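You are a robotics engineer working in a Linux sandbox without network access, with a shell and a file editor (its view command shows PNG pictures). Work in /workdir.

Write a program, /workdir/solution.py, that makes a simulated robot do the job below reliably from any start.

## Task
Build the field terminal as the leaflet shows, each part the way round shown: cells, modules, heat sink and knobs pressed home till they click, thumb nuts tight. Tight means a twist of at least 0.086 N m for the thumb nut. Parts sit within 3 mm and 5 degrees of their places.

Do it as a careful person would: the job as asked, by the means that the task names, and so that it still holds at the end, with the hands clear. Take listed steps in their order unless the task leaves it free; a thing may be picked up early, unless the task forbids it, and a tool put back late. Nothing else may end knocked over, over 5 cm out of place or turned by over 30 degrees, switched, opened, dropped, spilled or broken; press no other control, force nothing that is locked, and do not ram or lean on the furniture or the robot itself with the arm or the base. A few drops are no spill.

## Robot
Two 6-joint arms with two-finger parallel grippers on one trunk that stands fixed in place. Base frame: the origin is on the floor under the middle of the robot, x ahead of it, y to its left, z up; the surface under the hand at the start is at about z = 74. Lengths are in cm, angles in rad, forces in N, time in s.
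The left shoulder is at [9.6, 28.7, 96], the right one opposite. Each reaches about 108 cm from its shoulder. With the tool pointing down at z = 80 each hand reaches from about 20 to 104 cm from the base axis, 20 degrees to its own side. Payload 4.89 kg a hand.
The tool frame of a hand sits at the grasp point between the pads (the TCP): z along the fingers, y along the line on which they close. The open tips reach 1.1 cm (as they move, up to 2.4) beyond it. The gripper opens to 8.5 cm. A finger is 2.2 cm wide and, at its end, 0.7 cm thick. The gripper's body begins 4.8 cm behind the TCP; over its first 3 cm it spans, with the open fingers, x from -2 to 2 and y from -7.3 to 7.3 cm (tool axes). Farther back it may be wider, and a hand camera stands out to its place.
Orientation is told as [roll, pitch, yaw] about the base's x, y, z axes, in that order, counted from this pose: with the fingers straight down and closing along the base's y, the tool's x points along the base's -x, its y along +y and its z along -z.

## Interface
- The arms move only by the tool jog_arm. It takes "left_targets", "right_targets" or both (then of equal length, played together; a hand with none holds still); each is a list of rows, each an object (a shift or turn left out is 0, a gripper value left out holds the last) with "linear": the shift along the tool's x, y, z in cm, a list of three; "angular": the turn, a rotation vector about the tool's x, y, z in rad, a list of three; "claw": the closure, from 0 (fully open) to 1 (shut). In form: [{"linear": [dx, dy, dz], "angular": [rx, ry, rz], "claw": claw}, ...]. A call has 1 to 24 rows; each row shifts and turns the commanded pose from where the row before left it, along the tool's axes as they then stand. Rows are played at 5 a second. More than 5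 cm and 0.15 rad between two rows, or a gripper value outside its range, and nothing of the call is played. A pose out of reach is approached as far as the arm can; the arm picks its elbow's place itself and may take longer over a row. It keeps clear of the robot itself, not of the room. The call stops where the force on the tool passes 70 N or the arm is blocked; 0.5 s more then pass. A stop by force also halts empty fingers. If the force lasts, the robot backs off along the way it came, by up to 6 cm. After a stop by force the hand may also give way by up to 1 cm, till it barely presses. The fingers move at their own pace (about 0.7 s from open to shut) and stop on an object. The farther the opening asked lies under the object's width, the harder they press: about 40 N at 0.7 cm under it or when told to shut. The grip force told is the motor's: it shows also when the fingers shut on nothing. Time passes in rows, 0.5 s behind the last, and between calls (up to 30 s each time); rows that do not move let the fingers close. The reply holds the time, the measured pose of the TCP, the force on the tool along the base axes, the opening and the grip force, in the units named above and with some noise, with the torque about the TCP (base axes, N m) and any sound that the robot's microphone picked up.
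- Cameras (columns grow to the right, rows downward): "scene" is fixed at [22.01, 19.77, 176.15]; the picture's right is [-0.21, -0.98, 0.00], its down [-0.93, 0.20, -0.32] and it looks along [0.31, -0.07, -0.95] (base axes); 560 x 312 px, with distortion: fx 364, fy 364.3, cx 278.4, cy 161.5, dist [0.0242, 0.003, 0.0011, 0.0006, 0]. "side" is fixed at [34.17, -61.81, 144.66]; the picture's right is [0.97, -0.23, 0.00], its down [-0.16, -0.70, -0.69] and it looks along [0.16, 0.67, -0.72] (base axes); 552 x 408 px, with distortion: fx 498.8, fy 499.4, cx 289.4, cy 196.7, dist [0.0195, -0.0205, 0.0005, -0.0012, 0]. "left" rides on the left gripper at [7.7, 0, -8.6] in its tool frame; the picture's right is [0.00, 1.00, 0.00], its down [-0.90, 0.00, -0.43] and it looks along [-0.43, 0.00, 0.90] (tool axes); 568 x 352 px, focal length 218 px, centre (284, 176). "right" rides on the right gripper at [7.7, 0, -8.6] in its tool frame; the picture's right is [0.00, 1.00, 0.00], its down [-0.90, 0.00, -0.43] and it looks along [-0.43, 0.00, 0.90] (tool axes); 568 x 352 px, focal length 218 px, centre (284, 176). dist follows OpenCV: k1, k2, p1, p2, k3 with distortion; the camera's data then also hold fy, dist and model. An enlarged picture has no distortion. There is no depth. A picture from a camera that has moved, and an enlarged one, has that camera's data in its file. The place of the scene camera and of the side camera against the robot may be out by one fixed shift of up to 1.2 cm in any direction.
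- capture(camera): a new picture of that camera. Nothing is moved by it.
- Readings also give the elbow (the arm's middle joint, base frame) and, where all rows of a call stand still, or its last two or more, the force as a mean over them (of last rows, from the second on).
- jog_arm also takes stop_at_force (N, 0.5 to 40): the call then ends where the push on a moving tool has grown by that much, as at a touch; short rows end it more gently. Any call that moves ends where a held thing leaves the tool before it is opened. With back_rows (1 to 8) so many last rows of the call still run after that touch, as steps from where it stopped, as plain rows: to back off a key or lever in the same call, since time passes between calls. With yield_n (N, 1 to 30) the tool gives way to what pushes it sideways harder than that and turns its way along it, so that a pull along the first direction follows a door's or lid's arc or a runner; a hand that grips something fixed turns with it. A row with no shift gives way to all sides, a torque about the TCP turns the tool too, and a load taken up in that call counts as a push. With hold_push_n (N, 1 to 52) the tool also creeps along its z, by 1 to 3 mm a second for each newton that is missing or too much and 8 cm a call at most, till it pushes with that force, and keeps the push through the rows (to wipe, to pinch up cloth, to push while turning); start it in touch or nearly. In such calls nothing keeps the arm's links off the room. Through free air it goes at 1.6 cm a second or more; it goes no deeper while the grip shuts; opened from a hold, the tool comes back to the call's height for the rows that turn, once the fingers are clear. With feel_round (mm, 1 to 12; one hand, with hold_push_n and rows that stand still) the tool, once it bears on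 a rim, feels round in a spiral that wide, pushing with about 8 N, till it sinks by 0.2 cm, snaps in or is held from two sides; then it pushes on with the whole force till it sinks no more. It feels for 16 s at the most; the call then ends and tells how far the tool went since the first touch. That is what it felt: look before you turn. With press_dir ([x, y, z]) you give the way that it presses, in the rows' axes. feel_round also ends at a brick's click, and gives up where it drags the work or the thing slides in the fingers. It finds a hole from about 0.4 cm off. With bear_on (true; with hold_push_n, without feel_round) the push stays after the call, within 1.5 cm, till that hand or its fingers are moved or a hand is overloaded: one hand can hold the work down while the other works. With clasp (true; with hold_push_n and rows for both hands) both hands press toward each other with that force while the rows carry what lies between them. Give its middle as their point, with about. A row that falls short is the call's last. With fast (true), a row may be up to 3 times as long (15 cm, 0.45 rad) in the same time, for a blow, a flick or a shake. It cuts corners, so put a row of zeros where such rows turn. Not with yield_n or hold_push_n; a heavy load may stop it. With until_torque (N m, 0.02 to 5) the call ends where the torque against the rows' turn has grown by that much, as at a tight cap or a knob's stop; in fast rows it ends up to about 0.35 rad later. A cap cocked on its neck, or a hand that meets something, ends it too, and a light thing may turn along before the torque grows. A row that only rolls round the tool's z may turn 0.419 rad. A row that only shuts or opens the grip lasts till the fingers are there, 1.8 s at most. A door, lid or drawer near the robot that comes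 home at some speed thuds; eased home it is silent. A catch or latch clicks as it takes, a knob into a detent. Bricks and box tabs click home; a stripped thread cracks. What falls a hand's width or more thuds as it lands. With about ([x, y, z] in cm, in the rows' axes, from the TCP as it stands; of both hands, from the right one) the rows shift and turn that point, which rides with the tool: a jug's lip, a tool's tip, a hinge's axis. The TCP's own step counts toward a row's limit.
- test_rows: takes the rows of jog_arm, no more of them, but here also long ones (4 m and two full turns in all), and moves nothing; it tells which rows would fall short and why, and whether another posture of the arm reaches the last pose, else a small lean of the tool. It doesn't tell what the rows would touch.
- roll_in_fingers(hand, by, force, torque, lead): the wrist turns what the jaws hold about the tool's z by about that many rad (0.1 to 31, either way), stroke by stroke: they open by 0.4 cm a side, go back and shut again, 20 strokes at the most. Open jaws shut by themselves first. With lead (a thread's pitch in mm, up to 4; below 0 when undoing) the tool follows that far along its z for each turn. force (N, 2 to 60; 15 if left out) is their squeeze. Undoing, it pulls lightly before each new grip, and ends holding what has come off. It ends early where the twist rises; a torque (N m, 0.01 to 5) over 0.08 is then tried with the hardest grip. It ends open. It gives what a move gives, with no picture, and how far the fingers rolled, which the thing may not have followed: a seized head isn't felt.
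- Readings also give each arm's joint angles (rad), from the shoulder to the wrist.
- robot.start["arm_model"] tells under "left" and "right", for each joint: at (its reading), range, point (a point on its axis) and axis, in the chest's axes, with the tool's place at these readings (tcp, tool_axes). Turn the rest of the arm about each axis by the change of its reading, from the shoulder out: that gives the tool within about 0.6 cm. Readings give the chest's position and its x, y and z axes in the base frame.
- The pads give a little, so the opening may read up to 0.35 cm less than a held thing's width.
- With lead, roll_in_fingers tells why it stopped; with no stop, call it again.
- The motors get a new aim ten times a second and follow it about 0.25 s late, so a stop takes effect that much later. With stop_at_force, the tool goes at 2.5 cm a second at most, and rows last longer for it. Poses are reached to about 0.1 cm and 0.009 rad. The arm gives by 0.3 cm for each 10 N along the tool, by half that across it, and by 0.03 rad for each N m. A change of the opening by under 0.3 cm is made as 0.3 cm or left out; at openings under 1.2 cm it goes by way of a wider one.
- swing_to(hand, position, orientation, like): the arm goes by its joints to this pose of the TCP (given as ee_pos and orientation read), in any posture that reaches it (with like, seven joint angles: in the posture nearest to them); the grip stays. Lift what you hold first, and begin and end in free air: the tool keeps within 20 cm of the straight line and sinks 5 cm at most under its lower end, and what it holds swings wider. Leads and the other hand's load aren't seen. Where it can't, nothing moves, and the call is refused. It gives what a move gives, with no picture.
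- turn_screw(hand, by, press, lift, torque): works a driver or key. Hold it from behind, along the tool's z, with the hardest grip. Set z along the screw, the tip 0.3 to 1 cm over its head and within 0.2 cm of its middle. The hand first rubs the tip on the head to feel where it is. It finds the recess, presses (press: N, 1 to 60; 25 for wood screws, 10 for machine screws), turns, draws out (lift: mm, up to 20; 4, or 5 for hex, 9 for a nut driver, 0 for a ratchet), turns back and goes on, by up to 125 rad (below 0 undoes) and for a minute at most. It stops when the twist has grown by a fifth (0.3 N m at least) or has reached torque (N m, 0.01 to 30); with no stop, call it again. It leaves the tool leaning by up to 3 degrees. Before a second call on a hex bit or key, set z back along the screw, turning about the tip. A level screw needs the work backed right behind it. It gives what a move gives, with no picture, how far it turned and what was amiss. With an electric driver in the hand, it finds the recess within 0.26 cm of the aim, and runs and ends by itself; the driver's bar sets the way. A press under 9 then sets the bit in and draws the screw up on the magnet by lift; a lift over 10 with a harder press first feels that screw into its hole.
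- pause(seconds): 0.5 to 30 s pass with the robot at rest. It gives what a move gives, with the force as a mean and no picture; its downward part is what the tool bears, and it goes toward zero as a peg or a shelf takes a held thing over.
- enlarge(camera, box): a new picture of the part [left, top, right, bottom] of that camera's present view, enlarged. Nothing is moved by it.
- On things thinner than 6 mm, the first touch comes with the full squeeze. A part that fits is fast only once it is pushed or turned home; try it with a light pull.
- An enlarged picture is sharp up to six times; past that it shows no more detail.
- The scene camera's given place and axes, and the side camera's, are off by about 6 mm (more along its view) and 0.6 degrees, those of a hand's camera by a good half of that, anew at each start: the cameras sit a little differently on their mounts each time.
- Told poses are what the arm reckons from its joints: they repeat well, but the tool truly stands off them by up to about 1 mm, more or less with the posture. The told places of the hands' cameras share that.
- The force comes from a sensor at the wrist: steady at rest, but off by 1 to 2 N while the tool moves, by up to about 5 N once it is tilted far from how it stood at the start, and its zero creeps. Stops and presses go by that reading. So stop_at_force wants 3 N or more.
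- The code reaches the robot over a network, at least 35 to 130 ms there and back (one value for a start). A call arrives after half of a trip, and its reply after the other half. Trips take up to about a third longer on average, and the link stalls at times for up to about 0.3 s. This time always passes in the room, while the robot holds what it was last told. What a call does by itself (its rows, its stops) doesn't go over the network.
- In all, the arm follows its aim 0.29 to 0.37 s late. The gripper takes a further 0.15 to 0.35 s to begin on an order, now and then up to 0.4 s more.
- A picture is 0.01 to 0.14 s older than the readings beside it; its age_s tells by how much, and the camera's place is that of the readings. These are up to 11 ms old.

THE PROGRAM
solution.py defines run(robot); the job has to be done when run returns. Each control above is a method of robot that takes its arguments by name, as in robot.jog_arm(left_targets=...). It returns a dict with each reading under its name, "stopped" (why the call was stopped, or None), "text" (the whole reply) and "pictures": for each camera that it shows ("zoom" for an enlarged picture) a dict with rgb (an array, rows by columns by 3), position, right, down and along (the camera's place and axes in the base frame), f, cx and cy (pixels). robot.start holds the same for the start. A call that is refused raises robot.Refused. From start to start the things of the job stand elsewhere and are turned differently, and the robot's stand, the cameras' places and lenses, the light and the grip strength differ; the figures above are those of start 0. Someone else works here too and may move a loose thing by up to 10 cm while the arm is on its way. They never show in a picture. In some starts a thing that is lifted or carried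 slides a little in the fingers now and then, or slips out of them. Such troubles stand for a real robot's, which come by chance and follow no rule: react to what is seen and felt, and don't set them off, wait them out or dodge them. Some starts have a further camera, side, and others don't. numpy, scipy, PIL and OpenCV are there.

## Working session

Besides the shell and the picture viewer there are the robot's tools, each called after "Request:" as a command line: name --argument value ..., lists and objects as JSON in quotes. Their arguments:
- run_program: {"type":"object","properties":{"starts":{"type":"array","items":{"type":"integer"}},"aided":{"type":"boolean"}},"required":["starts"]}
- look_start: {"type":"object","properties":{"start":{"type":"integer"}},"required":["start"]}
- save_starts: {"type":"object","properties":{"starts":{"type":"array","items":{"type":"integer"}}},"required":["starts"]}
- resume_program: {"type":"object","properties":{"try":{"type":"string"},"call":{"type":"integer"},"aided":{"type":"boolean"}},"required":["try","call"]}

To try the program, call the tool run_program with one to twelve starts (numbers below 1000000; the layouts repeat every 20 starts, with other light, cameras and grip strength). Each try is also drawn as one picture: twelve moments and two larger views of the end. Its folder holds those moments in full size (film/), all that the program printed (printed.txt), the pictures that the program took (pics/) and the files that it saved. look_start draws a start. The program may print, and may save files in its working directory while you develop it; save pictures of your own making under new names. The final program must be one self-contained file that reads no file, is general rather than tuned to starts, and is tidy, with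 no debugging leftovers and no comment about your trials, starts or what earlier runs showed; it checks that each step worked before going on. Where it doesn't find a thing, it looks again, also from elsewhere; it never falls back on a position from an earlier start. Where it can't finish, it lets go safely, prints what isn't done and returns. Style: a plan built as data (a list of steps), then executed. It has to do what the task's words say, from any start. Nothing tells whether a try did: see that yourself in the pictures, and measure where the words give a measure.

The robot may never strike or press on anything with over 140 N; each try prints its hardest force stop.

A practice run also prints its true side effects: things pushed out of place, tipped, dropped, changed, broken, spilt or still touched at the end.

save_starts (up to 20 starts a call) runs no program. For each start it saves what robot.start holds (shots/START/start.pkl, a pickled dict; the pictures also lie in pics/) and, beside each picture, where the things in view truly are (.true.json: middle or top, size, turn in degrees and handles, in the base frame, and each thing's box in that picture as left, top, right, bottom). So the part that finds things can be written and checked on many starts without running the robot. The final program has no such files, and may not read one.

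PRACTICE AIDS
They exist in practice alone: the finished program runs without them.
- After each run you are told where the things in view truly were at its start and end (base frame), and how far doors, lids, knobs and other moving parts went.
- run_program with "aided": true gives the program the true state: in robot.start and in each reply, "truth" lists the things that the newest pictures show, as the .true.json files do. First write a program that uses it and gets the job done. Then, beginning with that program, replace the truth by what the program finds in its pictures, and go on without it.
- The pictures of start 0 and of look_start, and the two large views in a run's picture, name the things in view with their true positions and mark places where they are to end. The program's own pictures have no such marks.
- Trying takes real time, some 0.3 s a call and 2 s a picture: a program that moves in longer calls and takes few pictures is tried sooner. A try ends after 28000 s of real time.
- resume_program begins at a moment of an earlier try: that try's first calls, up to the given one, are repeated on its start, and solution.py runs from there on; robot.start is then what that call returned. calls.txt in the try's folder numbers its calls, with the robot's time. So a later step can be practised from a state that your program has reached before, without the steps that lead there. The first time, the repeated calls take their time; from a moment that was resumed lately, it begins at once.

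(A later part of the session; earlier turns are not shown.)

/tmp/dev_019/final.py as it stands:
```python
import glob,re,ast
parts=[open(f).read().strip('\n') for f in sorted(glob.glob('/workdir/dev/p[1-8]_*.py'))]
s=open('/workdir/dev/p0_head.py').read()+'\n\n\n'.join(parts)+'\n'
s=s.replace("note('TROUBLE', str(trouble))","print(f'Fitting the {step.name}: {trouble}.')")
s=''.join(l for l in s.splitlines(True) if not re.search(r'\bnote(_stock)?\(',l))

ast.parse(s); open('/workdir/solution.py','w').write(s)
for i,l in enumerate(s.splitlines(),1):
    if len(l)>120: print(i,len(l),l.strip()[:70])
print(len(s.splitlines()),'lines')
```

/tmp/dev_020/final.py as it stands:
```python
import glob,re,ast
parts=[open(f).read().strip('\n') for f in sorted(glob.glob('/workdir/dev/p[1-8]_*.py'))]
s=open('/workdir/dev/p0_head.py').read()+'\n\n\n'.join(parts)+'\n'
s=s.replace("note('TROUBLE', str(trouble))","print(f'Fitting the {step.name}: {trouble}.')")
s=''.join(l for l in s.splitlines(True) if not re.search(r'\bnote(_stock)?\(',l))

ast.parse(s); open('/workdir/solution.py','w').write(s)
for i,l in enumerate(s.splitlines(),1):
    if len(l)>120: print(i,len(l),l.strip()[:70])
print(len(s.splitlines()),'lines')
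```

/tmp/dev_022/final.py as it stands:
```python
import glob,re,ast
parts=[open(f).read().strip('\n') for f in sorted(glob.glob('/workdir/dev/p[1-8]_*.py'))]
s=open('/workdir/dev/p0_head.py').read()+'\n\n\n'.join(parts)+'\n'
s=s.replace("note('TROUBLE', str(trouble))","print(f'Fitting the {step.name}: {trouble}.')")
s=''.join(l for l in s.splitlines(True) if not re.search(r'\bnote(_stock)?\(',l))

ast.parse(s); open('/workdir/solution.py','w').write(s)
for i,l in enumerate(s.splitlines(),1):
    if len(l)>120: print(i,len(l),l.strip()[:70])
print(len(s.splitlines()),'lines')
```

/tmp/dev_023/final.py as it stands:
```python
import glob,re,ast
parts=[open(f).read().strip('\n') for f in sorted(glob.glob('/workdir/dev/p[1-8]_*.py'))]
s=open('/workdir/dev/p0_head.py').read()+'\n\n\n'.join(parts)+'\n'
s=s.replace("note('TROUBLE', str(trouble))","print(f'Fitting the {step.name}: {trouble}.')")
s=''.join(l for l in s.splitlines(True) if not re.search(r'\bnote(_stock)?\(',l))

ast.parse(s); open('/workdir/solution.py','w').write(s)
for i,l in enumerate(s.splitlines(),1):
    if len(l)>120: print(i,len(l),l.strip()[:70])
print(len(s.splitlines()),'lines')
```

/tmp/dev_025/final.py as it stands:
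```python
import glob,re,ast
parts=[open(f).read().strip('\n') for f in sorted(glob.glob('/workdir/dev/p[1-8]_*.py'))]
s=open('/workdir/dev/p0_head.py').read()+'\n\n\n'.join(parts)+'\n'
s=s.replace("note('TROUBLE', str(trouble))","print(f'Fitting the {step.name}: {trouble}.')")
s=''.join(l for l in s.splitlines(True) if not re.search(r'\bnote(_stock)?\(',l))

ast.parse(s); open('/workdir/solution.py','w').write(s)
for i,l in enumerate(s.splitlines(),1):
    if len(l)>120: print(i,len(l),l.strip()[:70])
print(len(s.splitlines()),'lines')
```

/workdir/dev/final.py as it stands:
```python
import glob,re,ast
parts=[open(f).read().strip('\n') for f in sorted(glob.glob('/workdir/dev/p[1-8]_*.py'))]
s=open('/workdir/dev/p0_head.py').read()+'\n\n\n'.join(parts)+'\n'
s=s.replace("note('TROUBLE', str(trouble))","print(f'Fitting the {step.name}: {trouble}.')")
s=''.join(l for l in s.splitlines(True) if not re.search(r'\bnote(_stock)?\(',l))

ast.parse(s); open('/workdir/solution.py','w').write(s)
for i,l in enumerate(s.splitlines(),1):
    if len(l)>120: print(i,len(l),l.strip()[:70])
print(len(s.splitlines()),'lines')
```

```bash
cd /workdir && python3 dev/final.py && wc -l solution.py && diff /tmp/clean_025.py solution.py
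```

```text
1956 lines
1956 solution.py
92c92
<     colour only hides what lies behind it. `traced` and `foot` tell which edges are looked for."""
---
>     colour only hides what lies behind it. `traced` and `foot` tell which edges are looked for from above."""
197,198c197,199
<         if solid.traced:
<             front = solid.normals @ eye > solid.offsets
---
>         front = solid.normals @ eye > solid.offsets
>         overturned = front[-2]
>         if solid.traced or overturned:
201c202
<             chosen = (crease | outline) & (solid.foot | (solid.level > 0))
---
>             chosen = (crease | outline) & (solid.foot | overturned | (solid.level > 0))
```

```bash
cd /workdir && sed -n 1,420p solution.py
```

```text
"""Builds the field terminal from the loose parts on the bench.

The hand cameras survey the bench and are calibrated on the case. PLAN then lists the parts in the leaflet's order.
Each is found by its colours, measured by fitting its shape to the edges in a close picture, gripped, measured again
in the fingers, lowered into its guides by feel, laid, clicked or screwed home, and checked by sight. A part that was
moved, has slid or has fallen is looked for and taken up anew.
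"""
from collections import Counter
from dataclasses import dataclass, replace
from itertools import chain, product

import cv2
import numpy as np
from scipy import ndimage
from scipy.spatial import cKDTree
from scipy.spatial.transform import Rotation

# ----------------------------------------------------------------------------
# Poses: 4 x 4 matrices, lengths in cm
# ----------------------------------------------------------------------------

TABLE, TURN = 74.0, 2 * np.pi
BENCH = np.array([170.0, 170.0, 163.0])
DOWN = np.diag([-1.0, 1.0, -1.0, 1.0])


def shift(x=0.0, y=0.0, z=0.0):
    pose = np.eye(4)
    pose[:3, 3] = x, y, z
    return pose


def turn(x=0.0, y=0.0, z=0.0):
    pose = np.eye(4)
    pose[:3, :3] = cv2.Rodrigues(np.array([x, y, z], float))[0]
    return pose


def twist(six):
    return shift(*six[:3]) @ turn(*six[3:])


def inv(pose):
    out = np.eye(4)
    out[:3, :3] = pose[:3, :3].T
    out[:3, 3] = -pose[:3, :3].T @ pose[:3, 3]
    return out


def apply(pose, points):
    return np.asarray(points, float) @ pose[:3, :3].T + pose[:3, 3]


def rotvec(pose):
    return Rotation.from_matrix(pose[:3, :3]).as_rotvec()


def heading(pose):
    return np.arctan2(pose[1, 0], pose[0, 0])


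def wrap(angle, period=2 * np.pi):
    return (angle + period / 2) % period - period / 2


def tilt(pose):
    return np.arccos(np.clip(pose[2, 2], -1, 1))


def distance(a, b):
    return np.linalg.norm((a - b)[:3, 3])


def on_table(x, y, yaw, lift=0.0):
    return shift(x, y, TABLE + lift) @ turn(z=yaw)


def raised(pose, by):
    return shift(z=by) @ pose


def unit(v):
    return v / np.maximum(np.linalg.norm(v, axis=-1, keepdims=True), 1e-9)


# ----------------------------------------------------------------------------
# Shapes: every thing is a list of coloured convex prisms
# ----------------------------------------------------------------------------

class Prism:
    """A convex solid between two polygons. A shiny one has no steady brightness; one without a
    colour only hides what lies behind it. `traced` and `foot` tell which edges are looked for from above."""

    def __init__(self, lower, upper, colour=None, shiny=False, traced=True, foot=False):
        n = len(lower)
        self.corners = np.vstack([lower, upper])
        self.colour = np.array(colour if colour is not None else (np.nan,) * 3, float)
        self.shiny, self.traced, self.foot = shiny, traced and colour is not None, foot
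        self.middle, self.caps = self.corners.mean(0), np.array([lower.mean(0), upper.mean(0)])
        self.radius = np.linalg.norm(self.corners - self.middle, axis=1).max()
        i = np.arange(n)
        j = (i + 1) % n
        cap = np.cross(lower[1] - lower[0], lower[2] - lower[1])
        normals = unit(np.vstack([np.cross(lower[j] - lower, upper - lower), cap, cap]))
        anchors = np.vstack([lower, lower[0], upper[0]])
        self.normals = normals * np.sign(((anchors - self.middle) * normals).sum(1))[:, None]
        self.offsets = (self.normals * anchors).sum(1)
        self.edges = np.vstack([np.c_[i, j, i, i * 0 + n], np.c_[i + n, j + n, i, i * 0 + n + 1],
                                np.c_[j, j + n, i, j]])
        self.level = np.repeat([0, 1, 2], n)

    def moved(self, pose):
        n = len(self.corners) // 2
        corners = apply(pose, self.corners)
        colour = None if np.isnan(self.colour[0]) else self.colour
        return Prism(corners[:n], corners[n:], colour, self.shiny, self.traced, self.foot)


def prism(outline, z0, z1, colour=None, top=None, **more):
    top = outline if top is None else top
    return Prism(np.c_[outline, np.full(len(outline), z0)], np.c_[top, np.full(len(top), z1)], colour, **more)


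def rectangle(x, y, w, d, bevel=0.0):
    w, d = w / 2, d / 2
    if not bevel:
        return np.array([(w, -d), (w, d), (-w, d), (-w, -d)]) + (x, y)
    half = [(w, bevel - d), (w, d - bevel), (w - bevel, d), (bevel - w, d)]
    return np.vstack([half, -np.array(half)]) + (x, y)


def circle(x, y, diameter, n=32):
    angles = np.arange(n) * 2 * np.pi / n
    radius = diameter / (1 + np.cos(np.pi / n))
    return np.c_[x + radius * np.cos(angles), y + radius * np.sin(angles)]


def box(x, y, w, d, z0, z1, colour=None, **more):
    return prism(rectangle(x, y, w, d), z0, z1, colour, **more)


def disc(x, y, diameter, z0, z1, colour=None, top=None, n=32, **more):
    return prism(circle(x, y, diameter, n), z0, z1, colour, circle(x, y, top or diameter, n), **more)


def wall(outer, inner, z0, z1, colour, **more):
    n = len(outer)
    return [prism(np.array([outer[i], outer[(i + 1) % n], inner[(i + 1) % n], inner[i]]), z0, z1, colour, **more)
            for i in range(n)]


def frame(x, y, w, d, thick, z0, z1, colour, **more):
    return wall(rectangle(x, y, w, d), rectangle(x, y, w - 2 * thick, d - 2 * thick), z0, z1, colour, **more)


def cast(scene, origin, rays):
    """First hits of unit rays in a scene of (prisms, pose): distance, colour, shininess and owner."""
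    n = len(rays)
    far, colour = np.full(n, np.inf), np.tile(BENCH, (n, 1))
    shiny, owner = np.zeros(n, bool), np.full(n, -1)
    for index, (solids, pose) in enumerate(scene):
        eye, local = apply(inv(pose), origin), rays @ pose[:3, :3]
        for solid in solids:
            to = solid.middle - eye
            near = np.flatnonzero(to @ to - (local @ to) ** 2 < solid.radius ** 2)
            if not len(near):
                continue
            slope = local[near] @ solid.normals.T
            t = (solid.offsets - solid.normals @ eye) / np.where(np.abs(slope) < 1e-9, 1e-9, slope)
            entries = np.where(slope <= -1e-9, t, 0.0)
            enter = entries.max(1)
            leave = np.where(slope > -1e-9, t, np.inf).min(1)
            hit = (enter < leave) & (enter < far[near])
            near = near[hit]
            light = 0.65 + 0.35 * np.maximum(solid.normals[entries[hit].argmax(1)] @ pose[2, :3], 0)
            colour[near] = light[:, None] * solid.colour
            far[near], shiny[near], owner[near] = enter[hit], solid.shiny, index
    return far, colour, shiny, owner


class Solids:
    """Tells about how far points lie from the nearest of some prisms; inside one the gap is negative."""

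    def __init__(self, solids):
        self.normals, self.offsets = np.vstack([s.normals for s in solids]), np.concatenate([s.offsets for s in solids])
        self.firsts = np.cumsum([0] + [len(s.offsets) for s in solids[:-1]])

    def gap(self, points):
        return np.maximum.reduceat(points @ self.normals.T - self.offsets, self.firsts, axis=-1).min(-1)


def outline_points(solids, eye, spacing):
    """Points along the outlines of the solids as seen from the eye, with the direction
    of each edge and the direction across it that leads off the solid."""
    starts, ends, middles = [], [], []
    for solid in solids:
        front = solid.normals @ eye > solid.offsets
        overturned = front[-2]
        if solid.traced or overturned:
            outline = front[solid.edges[:, 2]] != front[solid.edges[:, 3]]
            crease = ~outline & np.r_[front[-2:], False][solid.level]
            chosen = (crease | outline) & (solid.foot | overturned | (solid.level > 0))
            edges = solid.edges[chosen]
            starts.append(solid.corners[edges[:, 0]])
            ends.append(solid.corners[edges[:, 1]])
            middles.append(np.where(crease[chosen, None], solid.caps[solid.level[chosen] % 2], solid.middle))
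    starts, ends, middles = np.vstack(starts), np.vstack(ends), np.vstack(middles)
    lengths = np.linalg.norm(ends - starts, axis=1)
    counts = np.where(lengths > 0.06, np.maximum(np.round(lengths / spacing), 1), 0).astype(int)
    which = np.repeat(np.arange(len(counts)), counts)
    share = (np.arange(len(which)) - (np.cumsum(counts) - counts)[which] + 0.5) / counts[which]
    points = starts[which] + (ends - starts)[which] * share[:, None]
    along = unit((ends - starts)[which])
    across = unit(np.cross(along, points - eye))
    across *= np.sign((across * (points - middles[which])).sum(1))[:, None]
    return points, along, across


GREEN, LEAF, BOARD, CREAM = (45, 80, 45), (60, 100, 58), (35, 42, 38), (185, 175, 155)
BLACK, SLATE, STEEL, WHITE = (42, 42, 43), (100, 104, 112), (160, 160, 160), (220, 215, 205)
YELLOW, BLUE, NAVY, ORANGE = (200, 165, 40), (65, 120, 195), (38, 70, 125), (225, 120, 40)
BRASS, COPPER, RED, CRIMSON = (190, 135, 45), (175, 110, 45), (175, 40, 38), (125, 28, 30)
CORNERS = [(1, 1), (-1, -1), (-1, 1), (1, -1)]

# The case's own frame: x to the right and y to the back as the leaflet shows it, z up from the bench.
FLOOR, RIM, STUD_TOP, SHAFT_TOP, PLATE_THICK = 0.57, 3.47, 4.98, 5.1, 0.65
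STUDS = [(5.45 * a, 7.75 * b) for a, b in CORNERS]
SHAFTS = [(4.1, 0.0), (-4.1, 0.0)]


def pin(x, y, diameter, z0, z1):
    return [disc(x, y, diameter, z0, z1 - 0.15, STEEL, n=16, shiny=True),
            disc(x, y, diameter, z1 - 0.15, z1, STEEL, top=diameter - 0.2, n=16, shiny=True)]


def case_shape():
    solids = wall(rectangle(0, 0, 13.06, 17.46, 0.46), rectangle(0, 0, 12.56, 16.96, 0.31), 0.1, RIM, GREEN)
    solids += [box(0, 0, 12.4, 16.8, 0, FLOOR, BOARD, traced=False)]
    solids += frame(-2.3, 4.8, 3.48, 2.48, 0.2, FLOOR, 0.94, CREAM)
    solids += frame(2.8, 4.8, 1.88, 2.48, 0.2, FLOOR, 0.94, CREAM)
    solids += [box(-4.65, 4.8, 0.31, 2.6, FLOOR, 0.59, WHITE), box(2.8, 6.7, 1.81, 0.31, FLOOR, 0.59, YELLOW)]
    solids += wall(circle(0, 0.3, 3.09, 24), circle(0, 0.3, 2.7, 24), FLOOR, 1.07, SLATE)
    for y in (-3.1, -6.2):
        solids += [box(0, y, 6.72, 0.8, FLOOR, 0.66, CREAM)]
        solids += [box(3.5, y, 0.27, 2, FLOOR, 1.93, RED), box(-3.5, y, 0.27, 2, FLOOR, 1.93, BLACK)]
        solids += [box(2.4 * a, y + 1.105 * b, 0.78, 0.29, FLOOR, 1.62, CREAM) for a, b in CORNERS]
    for y in (4.1, -4.1):
        for a, b in CORNERS:
            solids += [box(5.355 * a, y + 2.655 * b, 0.79, 0.79, FLOOR, 2.65, SLATE),
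                       box(5.605 * a, y + 2.655 * b, 0.29, 0.79, 2.65, 3.15, SLATE),
                       box(5.355 * a, y + 2.905 * b, 0.79, 0.29, 2.65, 3.15, SLATE)]
    for x, y in STUDS:
        solids += [disc(x, y, 0.85, FLOOR, RIM, (120, 80, 25), n=6, traced=False)] + pin(x, y, 0.5, RIM, STUD_TOP)
    for x, y in SHAFTS:
        solids += [box(x, y, 1.17, 1.17, FLOOR, 1.34, STEEL, shiny=True)] + pin(x, y, 0.6, 1.34, SHAFT_TOP)
    return solids


def processor_shape():
    return [box(0, 0, 3, 2, 0, 0.38, BLACK, traced=False), box(0, 0, 4.21, 3.2, 0.38, 0.53, CRIMSON),
            box(-1.73, 0, 0.5, 2.6, 0.53, 0.92, WHITE), box(0.3, 0, 1.96, 1.96, 0.53, 0.72, STEEL, shiny=True),
            *frame(0.3, 0, 3.09, 3.09, 0.21, 0.53, 0.96, BLACK)]


def radio_shape():
    return [box(0, 0, 1.4, 2, 0, 0.38, BLACK, traced=False), box(0, 0, 2.41, 3.2, 0.38, 0.53, NAVY),
            box(0, 1.15, 1.8, 0.5, 0.53, 0.78, YELLOW), box(0, -0.45, 2.16, 2.04, 0.53, 1.03, STEEL, shiny=True)]


def sink_shape():
    grid = np.linspace(-1.155, 1.155, 6)
    return [box(0, 0, 2.6, 2.6, 0, 0.25, COPPER, foot=True)] + [
        box(x, y, 0.3, 0.3, 0.25, 1.12, COPPER) for x in grid for y in grid]


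def speaker_shape():
    return [disc(0, 0, 2.6, 0, 1.25, BLACK, foot=True), disc(0, 0, 2.12, 1.25, 1.3, STEEL, shiny=True)]


def cell_shape():
    solids = [disc(0, 0, 1.46, -3.275, -3.255, STEEL, shiny=True, foot=True),
              disc(0, 0, 1.6, -3.255, -3.17, BLUE, top=1.8, foot=True), disc(0, 0, 1.8, -3.17, 2.105, BLUE),
              disc(0, 0, 1.8, 2.105, 3.07, RED), disc(0, 0, 1.8, 3.07, 3.155, RED, top=1.6),
              disc(0, 0, 0.79, 3.155, 3.275, STEEL, shiny=True)]
    return [solid.moved(shift(z=0.91) @ turn(y=np.pi / 2)) for solid in solids]


def display_shape():
    return [box(0, 0, 10.8, 5.4, 0, 0.79, STEEL, shiny=True, traced=False), box(0, 0, 10.31, 4.9, 0.79, 0.8, BLACK)]


def keyboard_shape():
    keys = [box(x, y, 0.79, 0.85, 0.8, 1.08, WHITE) for x in np.arange(-4.5, 5) for y in (-0.55, 0.55, 1.65)]
    keys += [box(x, -1.65, 1.78, 0.85, 0.8, 1.08, WHITE) for x in (-4, 4)]
    return [box(0, 0, 10.8, 5.4, 0, 0.8, (55, 55, 56), foot=True), box(0, -1.65, 5.77, 0.85, 0.8, 1.08, ORANGE)] + keys


def plate_shape():
    top = PLATE_THICK

    def strip(x0, x1, y0, y1):
        return box((x0 + x1) / 2, (y0 + y1) / 2, x1 - x0, y1 - y0, 0, top, LEAF, foot=True)

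    def end(y, side):
        outline = [(6.53, y), (6.53, 8.27), (6.07, 8.73), (-6.07, 8.73), (-6.53, 8.27), (-6.53, y)]
        return prism(side * np.array(outline), 0, top, LEAF, foot=True)

    solids = [end(6.3, 1), end(6.47, -1), strip(-6.53, 6.53, -1.73, 1.9)]
    solids += [strip(4.9, 6.53, 1.9, 6.3), strip(-6.53, -4.9, 1.9, 6.3)]
    solids += [strip(5.07, 6.53, -6.47, -1.73), strip(-6.53, -5.07, -6.47, -1.73)]
    solids += [disc(x, y, 0.6, top, top + 0.005, (20, 25, 20), n=16) for x, y in STUDS]
    solids += [disc(x, y, 0.82, top, top + 0.005, (20, 25, 20), n=16) for x, y in SHAFTS]
    solids += [box(0.4 * i, 0.1, 0.16, 1.8, top, top + 0.005, (40, 45, 40)) for i in range(-3, 4)]
    return solids + [box(0, -8.13, 5.8, 0.52, top, top + 0.01, ORANGE)]


def nut_shape():
    return [disc(0, 0, 1.15, 0, 0.22, BRASS, foot=True), disc(0, 0, 1.56, 0.22, 1.07, BRASS, foot=True),
            disc(0, 0, 0.57, -0.005, 1.075, (60, 40, 15), n=16, foot=True)]


def knob_shape():
    return [disc(0, 0, 0.65, -0.005, 0.1, (10, 10, 10), n=16, foot=True), disc(0, 0, 1.77, 0, 1.3, BLACK, foot=True),
            disc(0, 0, 1.77, 1.3, 1.39, BLACK, top=1.6)]


def tip_reach(opening):
    """How far the fingertips stand beyond the TCP."""
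    return 2.4 - 5.715 + np.sqrt(5.715 ** 2 - (opening / 2 - 0.55) ** 2)


def gripper_shape(opening):
    tip, y = tip_reach(opening), opening / 2
    solids = [box(0, 0, 4.4, 5.4, -16, -5.1)]
    for side in (-1, 1):
        solids += [box(0, side * (y + 0.38), 2.4, 0.86, tip - 3.9, tip + 0.1),
                   box(0, side * (y + 1.1), 1.9, 0.8, tip - 4.2, tip - 0.5),
                   box(0, side * (y + 1.7), 3.2, 3.7, tip - 6.2, tip - 3.7),
                   prism(rectangle(0, side * 3.9, 4.2, 7.2), -8.5, tip - 5,
                         top=rectangle(0, side * (y + 1.7), 3.6, 3.7))]
    return solids


# ----------------------------------------------------------------------------
# Pictures, and fitting shapes to the edges in them
# ----------------------------------------------------------------------------

class View:
    """One picture of a hand camera. `mount` corrects the camera's told place."""

    def __init__(self, picture, mount, clutter):
        self.rgb = picture['rgb']
        self.f, self.centre = picture['f'], np.array([picture['cx'], picture['cy']]) - 0.5
        self.size = np.array(self.rgb.shape[1::-1])
        self.told = shift(*picture['position'])
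        axes = np.c_[picture['right'], picture['down'], picture['along']]
        self.told[:3, :3] = Rotation.from_matrix(axes).as_matrix()
        self.mount, self.clutter = mount, list(clutter)
        self.blurs, self.tones, self.hidden = {}, None, None

    @property
    def pose(self):
        return self.told @ self.mount

    def pixels(self, points):
        return self.centre + self.f * points[..., :2] / np.maximum(points[..., 2:], 0.1)

    def project(self, points):
        return self.pixels(apply(inv(self.pose), points))

    def rays(self, pixels):
        flat = (np.asarray(pixels, float) - self.centre) / self.f
        return unit(np.c_[flat, np.ones(len(flat))]) @ self.pose[:3, :3].T

    def at_height(self, pixels, z):
        rays = self.rays(pixels)
        return self.pose[:3, 3] + rays * (z - self.pose[2, 3]) / np.minimum(rays[:, 2:], -1e-3)

    def inside(self, pixels, margin=0):
        return ((pixels >= margin) & (pixels <= self.size - 1 - margin)).all(-1)

    def shown(self, pixels):
        """Whether these pixels lie in the picture and not behind the hand."""
        if self.hidden is None:
            self.hidden = np.zeros(self.rgb.shape[:2], np.uint8)
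            for solids, pose in self.clutter:
                for solid in solids:
                    corners = self.project(apply(pose, solid.corners)).clip(-9999, 9999).astype(np.int32)
                    cv2.fillConvexPoly(self.hidden, cv2.convexHull(corners), 1)
        column, row = np.moveaxis(np.clip(pixels + 0.5, 0, self.size - 1).astype(int), -1, 0)
        return self.inside(pixels) & (self.hidden[row, column] == 0)

    def sample(self, pixels, blur=0.7):
        blur = round(blur * 2) / 2 + 0.2
        if blur not in self.blurs:
            self.blurs[blur] = cv2.GaussianBlur(self.rgb.astype(np.float32), (0, 0), blur)
        return lookup(self.blurs[blur], pixels)


def lookup(image, pixels):
    flat = np.asarray(pixels, np.float32).reshape(-1, 2)
    grid = np.zeros((len(flat) // 1024 + 1, 1024, 2), np.float32)
    grid.reshape(-1, 2)[:len(flat)] = flat
    values = cv2.remap(image, grid, None, cv2.INTER_LINEAR, borderMode=cv2.BORDER_REPLICATE)
    return values.reshape(len(grid) * 1024, -1)[:len(flat)].reshape(*pixels.shape[:-1], -1)


class Edges:
    """The edges of a shape that a view should show, with the change of colour across each.
    With `faint`, its outline against things of much the same colour is among them."""

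    def __init__(self, view, solids, pose, spacing, around=(), faint=False):
        origin = view.pose[:3, 3]
        points, along, across = outline_points(solids, apply(inv(pose), origin), spacing)
        keep = view.inside(view.project(apply(pose, points)), 3)
        points, along, across = points[keep], along[keep], across[keep]
        scene = [(solids, pose)] + list(around) + view.clutter
        sides = apply(pose, np.vstack([points - 0.03 * across, points + 0.03 * across])) - origin
        far, colour, shiny, owner = (a.reshape(2, len(points), *a.shape[1:]) for a in cast(scene, origin, unit(sides)))
        distance = np.linalg.norm(sides[:len(points)], axis=1)
```

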